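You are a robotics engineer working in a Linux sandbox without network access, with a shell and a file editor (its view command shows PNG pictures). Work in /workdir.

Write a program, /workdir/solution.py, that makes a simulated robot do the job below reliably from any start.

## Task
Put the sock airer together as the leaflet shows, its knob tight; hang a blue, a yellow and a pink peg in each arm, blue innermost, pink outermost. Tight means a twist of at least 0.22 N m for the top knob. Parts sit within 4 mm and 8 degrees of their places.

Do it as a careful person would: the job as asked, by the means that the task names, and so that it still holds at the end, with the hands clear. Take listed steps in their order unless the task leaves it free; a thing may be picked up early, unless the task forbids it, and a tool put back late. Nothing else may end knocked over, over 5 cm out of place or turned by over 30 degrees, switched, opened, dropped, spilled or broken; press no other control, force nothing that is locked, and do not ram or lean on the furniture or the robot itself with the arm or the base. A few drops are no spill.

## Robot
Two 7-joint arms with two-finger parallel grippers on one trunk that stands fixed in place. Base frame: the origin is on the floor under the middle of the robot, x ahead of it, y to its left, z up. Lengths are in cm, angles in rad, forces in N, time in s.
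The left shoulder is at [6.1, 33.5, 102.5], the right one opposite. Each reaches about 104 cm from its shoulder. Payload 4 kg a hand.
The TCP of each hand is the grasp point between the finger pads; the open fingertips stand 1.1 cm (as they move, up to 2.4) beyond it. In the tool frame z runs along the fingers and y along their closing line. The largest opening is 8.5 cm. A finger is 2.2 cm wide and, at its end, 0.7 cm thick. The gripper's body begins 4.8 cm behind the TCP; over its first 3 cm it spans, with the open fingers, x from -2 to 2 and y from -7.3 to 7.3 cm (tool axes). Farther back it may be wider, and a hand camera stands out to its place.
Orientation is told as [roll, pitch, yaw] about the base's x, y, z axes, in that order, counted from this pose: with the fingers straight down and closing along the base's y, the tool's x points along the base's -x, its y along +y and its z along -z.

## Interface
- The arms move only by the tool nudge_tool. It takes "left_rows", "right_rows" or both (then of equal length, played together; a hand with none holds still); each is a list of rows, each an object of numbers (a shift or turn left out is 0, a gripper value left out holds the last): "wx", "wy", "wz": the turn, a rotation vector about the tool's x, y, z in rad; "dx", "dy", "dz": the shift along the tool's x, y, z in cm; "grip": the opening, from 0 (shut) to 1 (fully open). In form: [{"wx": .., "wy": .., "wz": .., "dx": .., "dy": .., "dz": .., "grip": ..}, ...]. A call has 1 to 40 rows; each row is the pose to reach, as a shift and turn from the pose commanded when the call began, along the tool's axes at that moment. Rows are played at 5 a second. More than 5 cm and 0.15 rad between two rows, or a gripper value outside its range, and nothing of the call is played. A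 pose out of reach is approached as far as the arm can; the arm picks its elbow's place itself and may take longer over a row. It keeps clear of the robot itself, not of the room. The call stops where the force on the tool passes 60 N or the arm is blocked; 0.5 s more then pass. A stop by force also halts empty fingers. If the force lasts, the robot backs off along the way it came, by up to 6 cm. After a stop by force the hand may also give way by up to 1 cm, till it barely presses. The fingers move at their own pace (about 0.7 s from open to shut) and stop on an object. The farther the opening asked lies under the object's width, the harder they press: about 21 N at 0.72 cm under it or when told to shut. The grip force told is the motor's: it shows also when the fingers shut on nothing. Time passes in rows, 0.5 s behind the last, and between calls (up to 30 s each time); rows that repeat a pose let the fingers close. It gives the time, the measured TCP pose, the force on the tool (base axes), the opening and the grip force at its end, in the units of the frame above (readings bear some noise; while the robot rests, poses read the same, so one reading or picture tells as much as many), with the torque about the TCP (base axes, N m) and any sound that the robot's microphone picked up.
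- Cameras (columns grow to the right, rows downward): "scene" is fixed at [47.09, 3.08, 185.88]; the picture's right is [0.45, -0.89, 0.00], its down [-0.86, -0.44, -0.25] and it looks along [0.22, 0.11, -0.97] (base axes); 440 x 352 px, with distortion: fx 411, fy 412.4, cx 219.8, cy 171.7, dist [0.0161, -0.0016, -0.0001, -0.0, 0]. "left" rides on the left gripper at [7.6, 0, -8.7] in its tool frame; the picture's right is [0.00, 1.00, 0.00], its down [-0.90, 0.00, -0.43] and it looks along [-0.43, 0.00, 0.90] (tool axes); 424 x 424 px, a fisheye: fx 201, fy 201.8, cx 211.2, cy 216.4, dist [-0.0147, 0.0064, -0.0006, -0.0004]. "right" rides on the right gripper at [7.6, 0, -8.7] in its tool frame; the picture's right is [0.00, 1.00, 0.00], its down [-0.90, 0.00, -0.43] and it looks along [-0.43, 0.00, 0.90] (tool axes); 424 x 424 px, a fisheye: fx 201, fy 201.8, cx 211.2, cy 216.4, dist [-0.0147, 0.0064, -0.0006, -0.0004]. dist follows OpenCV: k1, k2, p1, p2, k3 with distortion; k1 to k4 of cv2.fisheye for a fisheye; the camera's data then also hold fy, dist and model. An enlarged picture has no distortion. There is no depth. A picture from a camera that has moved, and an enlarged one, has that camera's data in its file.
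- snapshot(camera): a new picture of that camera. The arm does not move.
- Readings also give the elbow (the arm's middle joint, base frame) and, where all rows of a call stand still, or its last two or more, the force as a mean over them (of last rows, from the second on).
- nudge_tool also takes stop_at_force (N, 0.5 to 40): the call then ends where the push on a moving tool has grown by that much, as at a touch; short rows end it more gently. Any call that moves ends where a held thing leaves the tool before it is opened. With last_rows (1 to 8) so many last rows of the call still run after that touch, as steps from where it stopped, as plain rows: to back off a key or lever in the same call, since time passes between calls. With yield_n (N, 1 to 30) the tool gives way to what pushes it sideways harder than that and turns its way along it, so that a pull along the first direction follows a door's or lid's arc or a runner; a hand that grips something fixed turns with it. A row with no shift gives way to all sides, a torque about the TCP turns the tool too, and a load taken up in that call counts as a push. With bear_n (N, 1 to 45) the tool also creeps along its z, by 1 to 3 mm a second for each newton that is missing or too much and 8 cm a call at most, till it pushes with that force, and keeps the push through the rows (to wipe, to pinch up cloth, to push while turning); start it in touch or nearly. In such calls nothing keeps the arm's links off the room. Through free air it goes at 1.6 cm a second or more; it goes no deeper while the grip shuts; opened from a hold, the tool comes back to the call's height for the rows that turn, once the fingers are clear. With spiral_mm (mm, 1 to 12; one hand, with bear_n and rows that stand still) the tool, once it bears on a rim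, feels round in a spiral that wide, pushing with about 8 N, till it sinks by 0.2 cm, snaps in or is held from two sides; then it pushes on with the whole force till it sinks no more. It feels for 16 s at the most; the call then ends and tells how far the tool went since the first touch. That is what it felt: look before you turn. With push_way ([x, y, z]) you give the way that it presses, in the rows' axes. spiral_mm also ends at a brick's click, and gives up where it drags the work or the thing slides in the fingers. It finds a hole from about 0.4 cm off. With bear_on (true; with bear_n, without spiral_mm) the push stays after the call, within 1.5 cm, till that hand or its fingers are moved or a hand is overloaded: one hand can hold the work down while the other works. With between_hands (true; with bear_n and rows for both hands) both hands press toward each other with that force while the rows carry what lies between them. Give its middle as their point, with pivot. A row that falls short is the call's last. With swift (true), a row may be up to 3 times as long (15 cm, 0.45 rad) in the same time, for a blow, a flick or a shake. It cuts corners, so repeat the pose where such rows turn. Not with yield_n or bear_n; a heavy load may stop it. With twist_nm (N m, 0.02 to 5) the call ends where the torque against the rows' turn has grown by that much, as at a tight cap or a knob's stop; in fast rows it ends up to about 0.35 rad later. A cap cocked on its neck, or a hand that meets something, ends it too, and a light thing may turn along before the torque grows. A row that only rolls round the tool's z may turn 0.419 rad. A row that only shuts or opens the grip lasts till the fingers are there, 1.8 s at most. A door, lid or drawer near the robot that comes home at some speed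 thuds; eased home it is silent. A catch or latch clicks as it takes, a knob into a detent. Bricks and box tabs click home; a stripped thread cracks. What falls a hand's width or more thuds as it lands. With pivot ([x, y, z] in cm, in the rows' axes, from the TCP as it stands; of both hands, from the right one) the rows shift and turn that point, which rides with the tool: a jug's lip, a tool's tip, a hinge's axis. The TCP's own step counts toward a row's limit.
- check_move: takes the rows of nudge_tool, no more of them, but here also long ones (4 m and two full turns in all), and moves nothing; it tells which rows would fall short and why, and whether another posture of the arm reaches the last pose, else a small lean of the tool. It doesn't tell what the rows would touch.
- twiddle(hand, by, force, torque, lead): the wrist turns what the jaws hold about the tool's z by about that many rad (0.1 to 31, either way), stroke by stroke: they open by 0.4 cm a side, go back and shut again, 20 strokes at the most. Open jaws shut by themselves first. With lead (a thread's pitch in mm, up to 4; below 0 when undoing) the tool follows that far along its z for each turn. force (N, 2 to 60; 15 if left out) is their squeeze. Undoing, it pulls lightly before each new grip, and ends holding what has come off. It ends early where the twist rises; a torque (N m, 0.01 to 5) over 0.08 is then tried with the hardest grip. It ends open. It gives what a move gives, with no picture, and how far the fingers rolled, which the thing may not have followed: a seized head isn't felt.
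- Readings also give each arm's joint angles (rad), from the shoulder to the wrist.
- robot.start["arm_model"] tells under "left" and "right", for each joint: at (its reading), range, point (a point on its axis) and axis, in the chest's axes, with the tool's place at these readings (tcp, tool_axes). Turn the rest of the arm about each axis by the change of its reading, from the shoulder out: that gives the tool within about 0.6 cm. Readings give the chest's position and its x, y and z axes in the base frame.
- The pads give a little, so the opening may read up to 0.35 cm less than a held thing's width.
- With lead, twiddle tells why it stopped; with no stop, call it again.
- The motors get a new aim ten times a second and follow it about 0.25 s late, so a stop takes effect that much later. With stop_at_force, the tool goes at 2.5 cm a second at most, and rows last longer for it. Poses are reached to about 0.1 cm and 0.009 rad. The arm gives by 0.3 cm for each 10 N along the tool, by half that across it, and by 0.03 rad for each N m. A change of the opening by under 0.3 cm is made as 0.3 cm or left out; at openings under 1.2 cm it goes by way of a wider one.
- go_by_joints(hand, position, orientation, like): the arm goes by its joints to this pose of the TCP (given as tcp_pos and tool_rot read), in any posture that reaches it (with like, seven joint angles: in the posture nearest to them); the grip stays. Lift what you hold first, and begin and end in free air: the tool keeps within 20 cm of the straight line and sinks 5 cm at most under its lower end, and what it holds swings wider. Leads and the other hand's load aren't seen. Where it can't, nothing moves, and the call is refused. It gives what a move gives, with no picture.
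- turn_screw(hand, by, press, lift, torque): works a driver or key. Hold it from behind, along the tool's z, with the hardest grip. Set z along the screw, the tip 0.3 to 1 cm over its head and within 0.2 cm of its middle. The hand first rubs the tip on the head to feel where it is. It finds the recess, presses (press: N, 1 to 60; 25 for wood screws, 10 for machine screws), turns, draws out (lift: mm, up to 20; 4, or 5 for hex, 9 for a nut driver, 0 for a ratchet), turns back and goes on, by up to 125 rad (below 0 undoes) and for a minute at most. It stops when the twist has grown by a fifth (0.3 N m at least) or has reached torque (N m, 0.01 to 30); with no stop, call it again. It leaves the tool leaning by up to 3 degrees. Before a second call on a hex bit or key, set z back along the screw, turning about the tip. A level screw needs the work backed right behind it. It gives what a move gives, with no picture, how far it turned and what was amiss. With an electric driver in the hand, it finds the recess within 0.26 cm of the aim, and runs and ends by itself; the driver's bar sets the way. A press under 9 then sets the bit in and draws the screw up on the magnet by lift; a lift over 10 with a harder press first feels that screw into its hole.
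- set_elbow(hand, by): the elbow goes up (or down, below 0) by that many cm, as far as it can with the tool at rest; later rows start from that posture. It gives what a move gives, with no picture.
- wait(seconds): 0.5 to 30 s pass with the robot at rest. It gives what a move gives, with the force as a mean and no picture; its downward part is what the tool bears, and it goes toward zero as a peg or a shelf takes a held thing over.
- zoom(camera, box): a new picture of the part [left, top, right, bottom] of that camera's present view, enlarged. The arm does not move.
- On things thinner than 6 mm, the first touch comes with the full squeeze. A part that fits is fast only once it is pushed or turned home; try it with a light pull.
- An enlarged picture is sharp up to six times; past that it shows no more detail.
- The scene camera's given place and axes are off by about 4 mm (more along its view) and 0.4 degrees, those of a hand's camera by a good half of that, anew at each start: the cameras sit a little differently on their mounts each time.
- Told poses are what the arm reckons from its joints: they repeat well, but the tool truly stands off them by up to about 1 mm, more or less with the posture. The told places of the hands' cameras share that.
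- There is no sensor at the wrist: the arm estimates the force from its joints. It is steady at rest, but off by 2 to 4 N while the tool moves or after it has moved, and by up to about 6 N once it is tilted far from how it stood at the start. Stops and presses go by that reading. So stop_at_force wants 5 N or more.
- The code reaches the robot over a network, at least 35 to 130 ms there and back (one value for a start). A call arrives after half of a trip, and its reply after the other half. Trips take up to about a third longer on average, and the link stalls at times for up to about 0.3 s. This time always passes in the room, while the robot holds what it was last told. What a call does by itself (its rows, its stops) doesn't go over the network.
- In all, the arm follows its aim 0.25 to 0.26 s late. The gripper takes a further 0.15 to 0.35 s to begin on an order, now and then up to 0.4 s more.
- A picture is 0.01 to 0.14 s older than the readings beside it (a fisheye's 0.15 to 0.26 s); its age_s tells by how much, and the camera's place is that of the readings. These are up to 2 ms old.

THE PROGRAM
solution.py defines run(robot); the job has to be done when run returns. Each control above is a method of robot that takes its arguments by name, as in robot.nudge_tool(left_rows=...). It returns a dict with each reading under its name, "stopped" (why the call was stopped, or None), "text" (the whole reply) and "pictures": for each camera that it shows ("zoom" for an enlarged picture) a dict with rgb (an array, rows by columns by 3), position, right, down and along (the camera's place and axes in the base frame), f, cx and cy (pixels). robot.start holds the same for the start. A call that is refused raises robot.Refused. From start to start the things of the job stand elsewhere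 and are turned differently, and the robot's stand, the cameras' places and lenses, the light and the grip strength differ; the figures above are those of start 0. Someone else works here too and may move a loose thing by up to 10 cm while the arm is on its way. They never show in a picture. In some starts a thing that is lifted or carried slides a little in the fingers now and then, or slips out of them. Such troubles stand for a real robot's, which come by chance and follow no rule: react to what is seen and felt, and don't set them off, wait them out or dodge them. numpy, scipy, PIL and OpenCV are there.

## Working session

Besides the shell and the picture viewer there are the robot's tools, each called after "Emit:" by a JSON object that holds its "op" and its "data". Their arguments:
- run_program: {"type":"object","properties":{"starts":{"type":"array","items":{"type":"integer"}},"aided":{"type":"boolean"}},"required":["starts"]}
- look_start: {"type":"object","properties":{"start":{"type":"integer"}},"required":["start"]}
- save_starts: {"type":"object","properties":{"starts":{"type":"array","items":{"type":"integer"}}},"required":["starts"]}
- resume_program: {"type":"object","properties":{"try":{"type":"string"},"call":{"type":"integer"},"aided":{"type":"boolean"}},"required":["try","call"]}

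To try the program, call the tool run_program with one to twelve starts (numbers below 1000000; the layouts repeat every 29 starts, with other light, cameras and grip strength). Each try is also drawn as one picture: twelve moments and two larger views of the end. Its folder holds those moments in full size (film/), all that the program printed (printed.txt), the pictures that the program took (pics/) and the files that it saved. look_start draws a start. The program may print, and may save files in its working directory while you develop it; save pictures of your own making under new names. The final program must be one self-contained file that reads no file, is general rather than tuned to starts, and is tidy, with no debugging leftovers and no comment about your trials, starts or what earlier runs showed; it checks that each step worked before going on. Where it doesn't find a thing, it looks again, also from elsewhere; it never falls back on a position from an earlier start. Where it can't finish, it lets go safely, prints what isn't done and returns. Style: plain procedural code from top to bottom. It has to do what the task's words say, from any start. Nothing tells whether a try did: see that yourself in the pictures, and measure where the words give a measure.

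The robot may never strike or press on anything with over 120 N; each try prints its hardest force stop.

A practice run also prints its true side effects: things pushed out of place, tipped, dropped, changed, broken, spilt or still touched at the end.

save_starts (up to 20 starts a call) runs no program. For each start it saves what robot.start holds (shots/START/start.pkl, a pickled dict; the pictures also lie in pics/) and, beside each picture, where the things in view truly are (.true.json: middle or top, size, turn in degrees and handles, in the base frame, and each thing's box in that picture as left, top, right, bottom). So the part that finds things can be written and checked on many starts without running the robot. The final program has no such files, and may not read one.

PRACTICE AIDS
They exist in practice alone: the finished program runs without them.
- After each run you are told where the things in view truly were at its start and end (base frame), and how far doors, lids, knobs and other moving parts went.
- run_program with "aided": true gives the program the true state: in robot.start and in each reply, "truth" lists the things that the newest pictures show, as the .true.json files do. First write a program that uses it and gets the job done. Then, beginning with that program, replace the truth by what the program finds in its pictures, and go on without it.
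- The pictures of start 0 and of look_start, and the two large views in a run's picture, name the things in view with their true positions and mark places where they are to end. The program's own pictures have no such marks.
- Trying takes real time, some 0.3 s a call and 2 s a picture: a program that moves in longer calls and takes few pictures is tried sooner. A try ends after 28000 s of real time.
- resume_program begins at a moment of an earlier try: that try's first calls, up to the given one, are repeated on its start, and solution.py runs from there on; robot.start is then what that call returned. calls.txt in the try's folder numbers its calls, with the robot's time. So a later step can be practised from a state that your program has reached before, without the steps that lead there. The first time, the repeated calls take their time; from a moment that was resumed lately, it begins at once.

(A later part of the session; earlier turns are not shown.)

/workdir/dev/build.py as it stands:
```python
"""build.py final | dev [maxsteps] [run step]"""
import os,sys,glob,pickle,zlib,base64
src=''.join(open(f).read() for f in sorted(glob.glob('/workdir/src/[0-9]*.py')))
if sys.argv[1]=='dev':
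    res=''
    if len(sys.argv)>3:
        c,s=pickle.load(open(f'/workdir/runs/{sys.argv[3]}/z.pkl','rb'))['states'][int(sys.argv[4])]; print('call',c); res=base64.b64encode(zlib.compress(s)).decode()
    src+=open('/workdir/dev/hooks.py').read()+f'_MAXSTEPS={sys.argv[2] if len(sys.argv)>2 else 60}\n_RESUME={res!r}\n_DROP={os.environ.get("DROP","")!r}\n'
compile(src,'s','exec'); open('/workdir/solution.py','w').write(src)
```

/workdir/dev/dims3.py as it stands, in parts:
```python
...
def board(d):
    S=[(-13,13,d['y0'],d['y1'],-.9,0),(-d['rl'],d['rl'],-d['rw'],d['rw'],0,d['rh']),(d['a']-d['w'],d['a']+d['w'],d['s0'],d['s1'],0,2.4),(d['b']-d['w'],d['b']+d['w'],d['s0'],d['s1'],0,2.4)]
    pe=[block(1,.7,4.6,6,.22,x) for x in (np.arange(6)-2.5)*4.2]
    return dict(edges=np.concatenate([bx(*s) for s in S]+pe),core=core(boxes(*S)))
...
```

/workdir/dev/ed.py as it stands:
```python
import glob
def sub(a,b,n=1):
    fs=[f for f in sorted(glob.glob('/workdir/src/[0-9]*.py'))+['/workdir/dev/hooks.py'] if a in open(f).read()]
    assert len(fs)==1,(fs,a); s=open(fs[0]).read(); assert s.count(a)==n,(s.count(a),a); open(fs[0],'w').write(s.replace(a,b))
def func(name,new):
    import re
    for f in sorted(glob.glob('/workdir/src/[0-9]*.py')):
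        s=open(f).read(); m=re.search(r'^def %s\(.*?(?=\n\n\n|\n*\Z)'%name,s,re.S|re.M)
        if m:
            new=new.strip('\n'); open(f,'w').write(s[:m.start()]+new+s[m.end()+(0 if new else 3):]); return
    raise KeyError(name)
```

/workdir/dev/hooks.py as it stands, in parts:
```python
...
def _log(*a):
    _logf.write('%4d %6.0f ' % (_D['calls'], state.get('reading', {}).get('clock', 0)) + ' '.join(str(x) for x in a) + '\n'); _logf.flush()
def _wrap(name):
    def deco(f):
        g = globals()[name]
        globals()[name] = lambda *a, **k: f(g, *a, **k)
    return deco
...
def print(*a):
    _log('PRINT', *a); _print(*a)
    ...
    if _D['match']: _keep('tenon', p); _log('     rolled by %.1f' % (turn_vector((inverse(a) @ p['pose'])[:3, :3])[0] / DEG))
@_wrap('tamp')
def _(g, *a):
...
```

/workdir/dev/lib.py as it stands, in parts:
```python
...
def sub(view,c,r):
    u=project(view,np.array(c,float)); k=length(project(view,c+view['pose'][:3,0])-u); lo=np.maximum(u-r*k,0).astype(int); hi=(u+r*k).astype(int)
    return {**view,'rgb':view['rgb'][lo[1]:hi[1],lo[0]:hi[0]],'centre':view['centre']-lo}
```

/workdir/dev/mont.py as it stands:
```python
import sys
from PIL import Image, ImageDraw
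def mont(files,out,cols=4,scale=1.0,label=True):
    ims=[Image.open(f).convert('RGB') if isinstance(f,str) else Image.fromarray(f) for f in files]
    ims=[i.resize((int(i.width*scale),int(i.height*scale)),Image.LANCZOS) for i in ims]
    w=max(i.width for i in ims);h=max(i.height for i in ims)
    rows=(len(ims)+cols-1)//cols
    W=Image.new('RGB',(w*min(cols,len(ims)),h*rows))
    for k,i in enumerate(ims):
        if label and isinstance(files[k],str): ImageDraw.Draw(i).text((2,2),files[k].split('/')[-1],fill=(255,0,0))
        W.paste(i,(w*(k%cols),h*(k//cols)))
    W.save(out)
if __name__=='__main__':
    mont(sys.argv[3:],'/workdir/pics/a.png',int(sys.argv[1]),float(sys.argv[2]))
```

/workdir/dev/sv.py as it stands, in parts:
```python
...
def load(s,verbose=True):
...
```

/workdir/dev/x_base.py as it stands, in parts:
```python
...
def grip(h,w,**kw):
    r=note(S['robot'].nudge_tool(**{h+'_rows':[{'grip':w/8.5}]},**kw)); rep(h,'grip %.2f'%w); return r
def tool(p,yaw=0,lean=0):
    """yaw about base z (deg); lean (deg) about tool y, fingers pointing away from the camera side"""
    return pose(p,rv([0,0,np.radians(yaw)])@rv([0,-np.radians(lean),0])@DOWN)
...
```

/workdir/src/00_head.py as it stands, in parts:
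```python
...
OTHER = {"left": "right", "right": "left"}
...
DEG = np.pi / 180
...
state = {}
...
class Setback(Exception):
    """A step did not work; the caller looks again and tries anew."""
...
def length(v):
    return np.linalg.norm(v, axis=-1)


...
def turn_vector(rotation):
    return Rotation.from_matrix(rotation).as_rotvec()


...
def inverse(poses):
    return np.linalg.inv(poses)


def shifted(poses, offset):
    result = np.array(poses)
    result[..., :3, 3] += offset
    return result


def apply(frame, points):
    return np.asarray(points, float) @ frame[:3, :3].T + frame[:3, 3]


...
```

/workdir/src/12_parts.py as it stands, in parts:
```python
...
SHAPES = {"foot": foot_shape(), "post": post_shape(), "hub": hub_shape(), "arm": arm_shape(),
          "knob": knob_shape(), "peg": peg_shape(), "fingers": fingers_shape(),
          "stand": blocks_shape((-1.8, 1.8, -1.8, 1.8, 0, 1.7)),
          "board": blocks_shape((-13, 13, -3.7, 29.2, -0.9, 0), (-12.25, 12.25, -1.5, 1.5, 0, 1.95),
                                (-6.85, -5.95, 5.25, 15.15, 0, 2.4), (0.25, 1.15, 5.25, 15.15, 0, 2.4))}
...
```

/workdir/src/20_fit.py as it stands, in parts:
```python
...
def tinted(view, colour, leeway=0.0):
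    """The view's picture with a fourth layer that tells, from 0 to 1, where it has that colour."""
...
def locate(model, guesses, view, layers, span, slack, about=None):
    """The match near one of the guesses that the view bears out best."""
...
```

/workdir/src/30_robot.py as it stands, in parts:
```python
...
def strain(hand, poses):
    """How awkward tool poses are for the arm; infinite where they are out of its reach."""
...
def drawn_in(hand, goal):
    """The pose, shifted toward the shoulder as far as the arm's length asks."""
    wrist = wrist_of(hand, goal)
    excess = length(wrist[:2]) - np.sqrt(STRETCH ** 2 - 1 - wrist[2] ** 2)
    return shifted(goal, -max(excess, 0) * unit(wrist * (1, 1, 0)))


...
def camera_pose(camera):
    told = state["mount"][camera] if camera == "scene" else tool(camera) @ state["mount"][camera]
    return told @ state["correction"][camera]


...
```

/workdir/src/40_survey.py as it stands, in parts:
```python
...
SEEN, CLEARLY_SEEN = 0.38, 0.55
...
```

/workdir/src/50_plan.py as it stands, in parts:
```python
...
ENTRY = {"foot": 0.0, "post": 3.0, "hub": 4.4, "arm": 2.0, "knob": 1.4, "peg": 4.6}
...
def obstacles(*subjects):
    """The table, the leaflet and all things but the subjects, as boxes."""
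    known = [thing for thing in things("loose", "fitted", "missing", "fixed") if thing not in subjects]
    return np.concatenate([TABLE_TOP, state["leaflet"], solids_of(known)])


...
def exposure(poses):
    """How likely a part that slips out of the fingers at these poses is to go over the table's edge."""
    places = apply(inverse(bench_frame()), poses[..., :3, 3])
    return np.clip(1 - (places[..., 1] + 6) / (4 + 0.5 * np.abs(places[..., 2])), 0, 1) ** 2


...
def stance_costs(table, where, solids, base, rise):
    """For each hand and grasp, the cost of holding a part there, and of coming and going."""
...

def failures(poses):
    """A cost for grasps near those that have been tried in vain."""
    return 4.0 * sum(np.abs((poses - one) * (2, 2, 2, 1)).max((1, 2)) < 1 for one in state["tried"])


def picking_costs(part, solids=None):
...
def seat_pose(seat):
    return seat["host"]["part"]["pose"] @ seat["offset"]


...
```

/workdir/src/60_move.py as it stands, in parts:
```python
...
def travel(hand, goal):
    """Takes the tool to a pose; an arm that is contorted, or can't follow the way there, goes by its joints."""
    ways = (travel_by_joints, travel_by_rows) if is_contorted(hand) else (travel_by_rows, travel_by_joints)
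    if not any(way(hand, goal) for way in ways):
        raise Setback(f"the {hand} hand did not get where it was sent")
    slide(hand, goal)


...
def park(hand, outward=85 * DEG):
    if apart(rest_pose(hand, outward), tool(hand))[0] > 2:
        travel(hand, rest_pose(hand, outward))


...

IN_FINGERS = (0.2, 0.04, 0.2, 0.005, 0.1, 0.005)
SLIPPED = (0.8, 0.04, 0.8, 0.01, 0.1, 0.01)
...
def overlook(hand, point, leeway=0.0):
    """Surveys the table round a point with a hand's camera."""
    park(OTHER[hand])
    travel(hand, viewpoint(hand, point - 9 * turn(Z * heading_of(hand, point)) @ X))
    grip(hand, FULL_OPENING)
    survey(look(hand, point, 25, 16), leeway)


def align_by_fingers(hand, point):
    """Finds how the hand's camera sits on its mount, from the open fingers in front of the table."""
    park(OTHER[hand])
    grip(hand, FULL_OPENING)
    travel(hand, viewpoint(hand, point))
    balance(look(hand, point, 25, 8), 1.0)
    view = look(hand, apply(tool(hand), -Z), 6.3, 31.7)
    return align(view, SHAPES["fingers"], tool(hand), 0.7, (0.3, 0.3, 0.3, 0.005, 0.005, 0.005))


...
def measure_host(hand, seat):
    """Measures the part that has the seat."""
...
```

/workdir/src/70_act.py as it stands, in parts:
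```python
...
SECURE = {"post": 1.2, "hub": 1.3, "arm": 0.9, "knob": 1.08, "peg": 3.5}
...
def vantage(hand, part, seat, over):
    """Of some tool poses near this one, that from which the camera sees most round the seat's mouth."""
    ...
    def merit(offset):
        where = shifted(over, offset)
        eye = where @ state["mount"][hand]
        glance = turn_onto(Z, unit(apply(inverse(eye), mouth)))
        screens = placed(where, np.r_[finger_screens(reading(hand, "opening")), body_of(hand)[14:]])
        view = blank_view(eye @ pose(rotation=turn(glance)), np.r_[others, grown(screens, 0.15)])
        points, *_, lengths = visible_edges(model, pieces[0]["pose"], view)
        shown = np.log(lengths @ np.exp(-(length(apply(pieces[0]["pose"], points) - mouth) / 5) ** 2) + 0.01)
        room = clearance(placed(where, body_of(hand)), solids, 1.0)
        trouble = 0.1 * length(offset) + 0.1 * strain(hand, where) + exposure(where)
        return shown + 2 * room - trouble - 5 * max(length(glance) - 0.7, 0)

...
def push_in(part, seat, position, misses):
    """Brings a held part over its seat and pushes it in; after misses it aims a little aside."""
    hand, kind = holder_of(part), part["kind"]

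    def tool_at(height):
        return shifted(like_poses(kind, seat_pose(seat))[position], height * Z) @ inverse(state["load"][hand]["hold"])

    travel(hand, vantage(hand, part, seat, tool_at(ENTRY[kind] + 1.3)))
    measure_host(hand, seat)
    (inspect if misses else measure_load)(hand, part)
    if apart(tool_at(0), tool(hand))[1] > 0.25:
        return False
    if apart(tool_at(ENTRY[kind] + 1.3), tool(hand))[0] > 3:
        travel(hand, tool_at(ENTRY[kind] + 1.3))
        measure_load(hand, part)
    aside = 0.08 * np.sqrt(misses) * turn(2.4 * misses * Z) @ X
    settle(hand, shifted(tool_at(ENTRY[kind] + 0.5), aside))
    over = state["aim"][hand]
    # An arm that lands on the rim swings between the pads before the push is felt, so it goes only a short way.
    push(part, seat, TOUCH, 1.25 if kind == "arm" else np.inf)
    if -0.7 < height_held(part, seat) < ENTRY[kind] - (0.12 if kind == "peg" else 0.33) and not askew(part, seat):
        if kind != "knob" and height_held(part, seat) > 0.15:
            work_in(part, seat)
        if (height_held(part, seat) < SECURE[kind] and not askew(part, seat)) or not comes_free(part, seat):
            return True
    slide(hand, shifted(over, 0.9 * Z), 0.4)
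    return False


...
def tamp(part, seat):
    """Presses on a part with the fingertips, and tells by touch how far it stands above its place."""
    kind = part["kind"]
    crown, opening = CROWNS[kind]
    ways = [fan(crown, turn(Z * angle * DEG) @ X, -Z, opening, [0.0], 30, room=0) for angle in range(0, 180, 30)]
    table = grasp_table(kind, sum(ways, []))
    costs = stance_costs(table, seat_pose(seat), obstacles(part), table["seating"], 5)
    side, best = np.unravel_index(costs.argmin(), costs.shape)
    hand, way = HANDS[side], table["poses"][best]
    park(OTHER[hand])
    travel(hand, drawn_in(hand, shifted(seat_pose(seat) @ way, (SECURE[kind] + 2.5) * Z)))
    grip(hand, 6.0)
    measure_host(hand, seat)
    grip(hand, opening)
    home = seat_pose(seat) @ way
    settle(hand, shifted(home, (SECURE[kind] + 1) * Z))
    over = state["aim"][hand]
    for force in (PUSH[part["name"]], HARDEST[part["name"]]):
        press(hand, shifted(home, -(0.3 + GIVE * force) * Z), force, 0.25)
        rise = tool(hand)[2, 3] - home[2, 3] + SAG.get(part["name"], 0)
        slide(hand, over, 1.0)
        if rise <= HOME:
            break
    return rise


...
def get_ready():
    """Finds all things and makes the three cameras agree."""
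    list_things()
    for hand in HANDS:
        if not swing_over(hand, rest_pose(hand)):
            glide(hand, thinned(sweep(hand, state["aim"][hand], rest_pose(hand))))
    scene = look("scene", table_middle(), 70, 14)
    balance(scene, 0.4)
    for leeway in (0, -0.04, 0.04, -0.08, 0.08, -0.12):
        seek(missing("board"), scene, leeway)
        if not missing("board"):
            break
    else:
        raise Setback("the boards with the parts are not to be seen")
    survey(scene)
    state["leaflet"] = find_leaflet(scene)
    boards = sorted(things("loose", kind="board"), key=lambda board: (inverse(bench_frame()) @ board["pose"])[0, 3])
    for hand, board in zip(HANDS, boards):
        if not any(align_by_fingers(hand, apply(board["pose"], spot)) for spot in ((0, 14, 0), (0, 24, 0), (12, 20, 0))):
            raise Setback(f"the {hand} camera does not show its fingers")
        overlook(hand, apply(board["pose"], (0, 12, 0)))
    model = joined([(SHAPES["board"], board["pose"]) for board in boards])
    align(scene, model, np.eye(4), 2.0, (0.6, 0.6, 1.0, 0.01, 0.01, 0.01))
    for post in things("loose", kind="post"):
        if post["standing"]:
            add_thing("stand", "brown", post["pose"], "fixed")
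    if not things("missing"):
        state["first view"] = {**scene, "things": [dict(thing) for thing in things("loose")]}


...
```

View /workdir/pics/a.png

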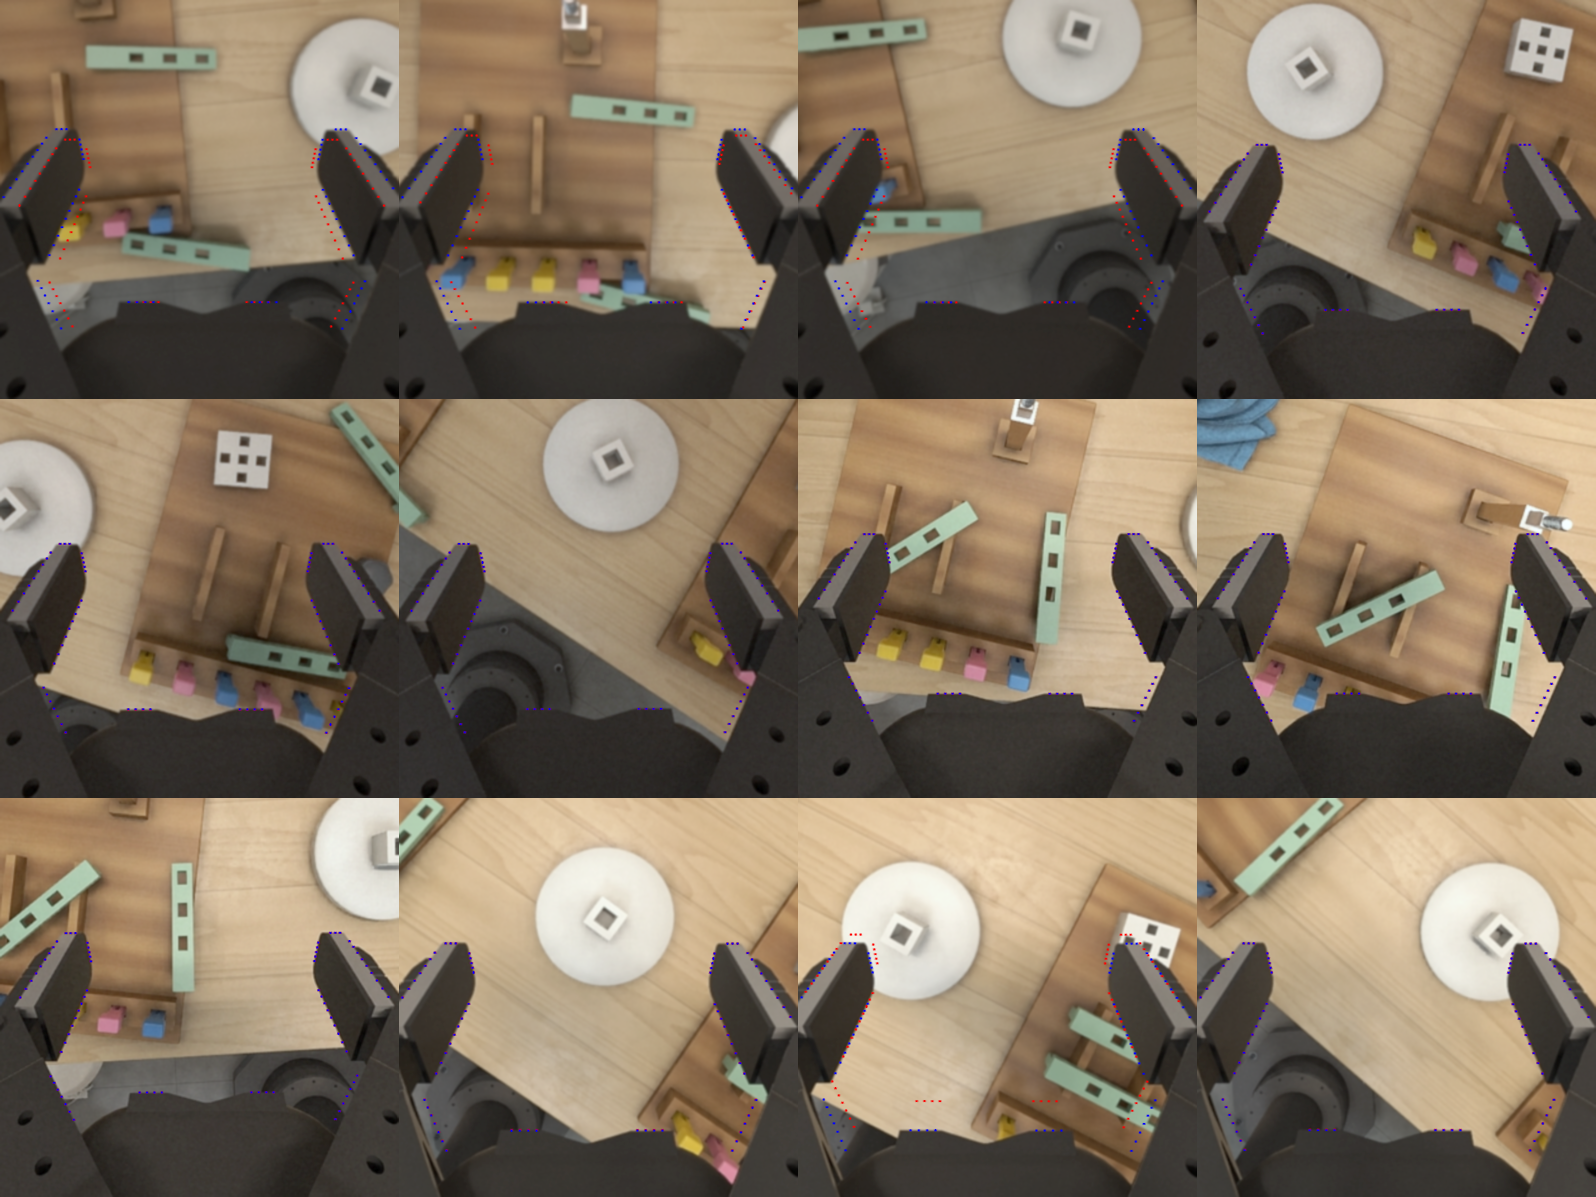

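```bash
cd /workdir; cat > dev/q1.py <<'E'
import re,glob,sys,collections,numpy as np
Q=collections.defaultdict(list)
for d in sorted(sum((glob.glob('/workdir/runs/%s*'%a) for a in sys.argv[1:]),[])):
    if d.endswith(('030_start4','030_start115')): continue
    step=''
    try: L=open(d+'/log.txt').read().split('\n')
    except: continue
    for l in L:
        m=re.search(r'STEP \d+ (\w+)',l)
        if m: step=m[1] if m[1] not in ('blue','yellow','pink') else 'peg'
        m=re.search(r' v(\d+) (\w+) (left|right) q(\S+) e\S+ (?:\w+ )?(\w+)#',l)
        if m: Q[m[2],m[5],step].append((float(m[4]),d.split('/')[-1][1:]+':'+m[1]))
for k,v in sorted(Q.items()):
    v.sort(); a=np.array([x[0] for x in v]); print(*k,len(v),np.percentile(a,[0,5,25,50]).round(2),' '.join('%s(%.2f)'%(x[1].replace('_start','s'),x[0]) for x in v[:4] if x[0]<.5))
E
python dev/q1.py 030
```

```text
host arm peg 242 [0.48 0.69 0.78 0.83] 30s90:192(0.48)
host foot hub 20 [0.65 0.66 0.82 0.85] 
host foot post 20 [0.72 0.75 0.85 0.86] 
host hub arm 80 [0.5  0.55 0.65 0.73] 
host hub knob 50 [0.58 0.6  0.68 0.72] 
host post hub 10 [0.53 0.57 0.68 0.74] 
load arm arm 251 [0.28 0.61 0.66 0.71] 30s86:46(0.28) 30s106:37(0.42) 30s106:36(0.47)
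load hub hub 36 [0.72 0.75 0.79 0.83] 
load knob knob 35 [0.57 0.61 0.71 0.74] 
load peg peg 623 [0.33 0.45 0.55 0.6 ] 30s79:117(0.33) 30s114:204(0.36) 30s79:176(0.37) 30s114:163(0.39)
load post post 31 [0.48 0.64 0.66 0.69] 30s114:10(0.48)
loose arm arm 103 [0.41 0.54 0.74 0.8 ] 30s80:55(0.41) 30s44:55(0.43)
loose foot foot 37 [0.13 0.76 0.82 0.84] 30s86:6(0.13)
loose hub hub 24 [0.41 0.54 0.69 0.82] 30s80:17(0.41)
loose knob knob 22 [0.21 0.22 0.26 0.29] 30s106:79(0.21) 30s44:75(0.22) 30s114:92(0.24) 30s80:81(0.24)
loose peg peg 274 [0.24 0.56 0.65 0.7 ] 30s86:138(0.24) 30s86:136(0.41) 30s86:173(0.44) 30s86:137(0.45)
loose post post 21 [0.44 0.58 0.7  0.73] 30s114:9(0.44)
seated arm arm 40 [0.72 0.73 0.78 0.81] 
seated hub hub 10 [0.67 0.71 0.77 0.81] 
seated knob knob 40 [0.57 0.64 0.66 0.69] 
seated peg peg 120 [0.39 0.45 0.61 0.67] 30s106:203(0.39) 30s100:215(0.40) 30s67:183(0.40) 30s86:219(0.40)
seated post post 10 [0.67 0.67 0.68 0.73] 
tenon arm arm 39 [0.38 0.42 0.5  0.55] 30s80:61(0.38) 30s114:28(0.39) 30s100:38(0.42) 30s79:60(0.43)
```

```bash
cd /workdir; python - <<'E'
import sys; sys.path.insert(0,'dev')
from ed import *
func('align','''
def align(view, model, where, span, slack, depths=(0,)):
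    """Corrects the camera's place by how far a model whose pose is known seems to be off."""
    eye = camera_pose(view["camera"])
    guesses = [shifted(where, depth * eye[:3, 2]) for depth in depths]
    match = locate(model, guesses, view, tinted(view, "any"), span, slack, eye)
    if match.share > SEEN:
        state["correction"][view["camera"]] @= inverse(eye) @ where @ inverse(match.pose) @ eye
        view["pose"] = where @ inverse(match.pose) @ view["pose"]
    return match.share
''')
sub('''    return align(view, SHAPES["fingers"], tool(hand), 0.7, (0.3, 0.3, 0.3, 0.005, 0.005, 0.005))''',
'''    return align(view, SHAPES["fingers"], tool(hand), 1.0, ON_MOUNT, np.arange(-1.2, 1.3, 0.3))''')
sub('''    """Finds how the hand's camera sits on its mount, from the open fingers in front of the table."""''',
'''    """Finds how the hand's camera sits on its mount, from the open fingers; gives the share of them that it saw."""''')
sub('''IN_FINGERS = (''','''ON_MOUNT = (0.3, 0.3, 0.3, 0.005, 0.005, 0.005)
IN_FINGERS = (''')
sub('''        if not any(align_by_fingers(hand, apply(board["pose"], spot)) for spot in ((0, 14, 0), (0, 24, 0), (12, 20, 0))):
            raise Setback(f"the {hand} camera does not show its fingers")
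''','''        for spot, enough in (((0, 14, 0), CLEARLY_SEEN), ((0, 24, 0), CLEARLY_SEEN), ((12, 20, 0), SEEN)):
            if align_by_fingers(hand, apply(board["pose"], spot)) > enough:
                break
        else:
            raise Setback(f"the {hand} camera does not show its fingers")
''')
sub('''        trouble = 0.1 * length(offset) + 0.1 * strain(hand, where) + exposure(where)''',
'''        trouble = 0.1 * length(offset) + 0.1 * strain(hand, where) + exposure(where) + failures(where[None])''')
sub('''    travel(hand, vantage(hand, part, seat, tool_at(ENTRY[kind] + 1.3)))
    measure_host(hand, seat)
''','''    state["tried"].append(vantage(hand, part, seat, tool_at(ENTRY[kind] + 1.3)))
    travel(hand, state["tried"][-1])
    measure_host(hand, seat)
    state["tried"].pop()
''')
sub('''    costs = stance_costs(table, seat_pose(seat), obstacles(part), table["seating"], 5)
''','''    base = table["seating"] + failures(seat_pose(seat) @ table["poses"])
    costs = stance_costs(table, seat_pose(seat), obstacles(part), base, 5)
''')
sub('''    park(OTHER[hand])
    travel(hand, drawn_in(hand, shifted(seat_pose(seat) @ way, (SECURE[kind] + 2.5) * Z)))
    grip(hand, 6.0)
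    measure_host(hand, seat)
''','''    park(OTHER[hand])
    state["tried"].append(seat_pose(seat) @ way)
    travel(hand, drawn_in(hand, shifted(state["tried"][-1], (SECURE[kind] + 2.5) * Z)))
    grip(hand, 6.0)
    measure_host(hand, seat)
    state["tried"].pop()
''')
func('failures','''
def failures(poses):
    """A cost for tool poses near those that have been tried in vain."""
    return 4.0 * sum(np.abs((poses - one) * (2, 2, 2, 1)).max((-1, -2)) < 1 for one in state["tried"])
''')
sub('failures(where[None])','failures(where)')
sub('''@_wrap('tamp')''','''@_wrap('align')
def _(g, view, *a):
    r = g(view, *a); c = state['correction'][view['camera']]; _log('  ALIGN', view['camera'], '%.2f' % r, c[:3, 3], turn_vector(c[:3, :3]) / DEG); return r
@_wrap('tamp')''')
E
cd dev; cat > c5.py <<'E'
from lib import *
import glob
for d in sorted(glob.glob('/workdir/runs/031*')):
    o=[]
    for r in pickle.load(open(d+'/fing.pkl','rb')):
        v=r['view']; v['rgb']=v['rgb'].astype('f4'); T=r['tool']; eye=v['pose']; L=tinted(v,'any')
        m=locate(SHAPES['fingers'],[shifted(T,z*eye[:3,2]) for z in np.arange(-1.2,1.3,.3)],v,L,1.0,ON_MOUNT,eye)
        o.append(np.r_[(inverse(eye)@T@inverse(m.pose)@eye)[:3,3],m.share])
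    o=np.array(o).reshape(2,3,4); print(d[18:],*[(x.mean(0).round(2),np.ptp(x,axis=0)[:3].max().round(2)) for x in o])
E
OMP_NUM_THREADS=1 OPENBLAS_NUM_THREADS=1 python c5.py | sed 's/np.float64//g; s/array//g; s/  */ /g; s/[()]//g'; cd ..; python dev/build.py dev
```

```text
start114 [ 0.19, 0.18, -0.3 , 0.76], 0.01 [ 0.3 , 0.36, -0.89, 0.7 ], 0.01
start115 [-0.04, 0.39, 0.46, 0.67], 0.01 [ 0.11, -0.2 , -0.21, 0.66], 0.02
start23 [0.14, 0.3 , 0.25, 0.69], 0.0 [ 0.13, -0.27, 0.39, 0.7 ], 0.0
start3 [-0.09, 0.14, -0.43, 0.74], 0.01 [ 0.13, -0.11, 0.32, 0.74], 0.0
start35 [ 0.04, 0.24, -0.71, 0.69], 0.07 [ 0.32, -0.06, -0.11, 0.78], 0.01
start4 [-0.12, 0.13, -0.15, 0.79], 0.01 [ 0.24, -0.13, 0.56, 0.72], 0.01
start48 [-0.34, -0.16, 0.13, 0.72], 0.01 [-0.02, -0.17, -0.19, 0.69], 0.01
start57 [-0.06, 0.09, 0.4 , 0.69], 0.0 [ 0.32, 0.26, -0.29, 0.71], 0.01
start70 [ 0.1 , -0.12, 0.16, 0.71], 0.01 [ 0.19, -0.07, -0.52, 0.73], 0.01
start79 [ 0.1 , 0.19, -0.54, 0.72], 0.0 [ 0.04, 0.13, -0.14, 0.68], 0.01
start82 [ 0.12, 0.1 , -0.4 , 0.8 ], 0.01 [ 0. , 0. , -0.31, 0.75], 0.01
start86 [-0.01, -0.19, -0.42, 0.77], 0.0 [0.21, 0.34, 0.14, 0.7 ], 0.01
```

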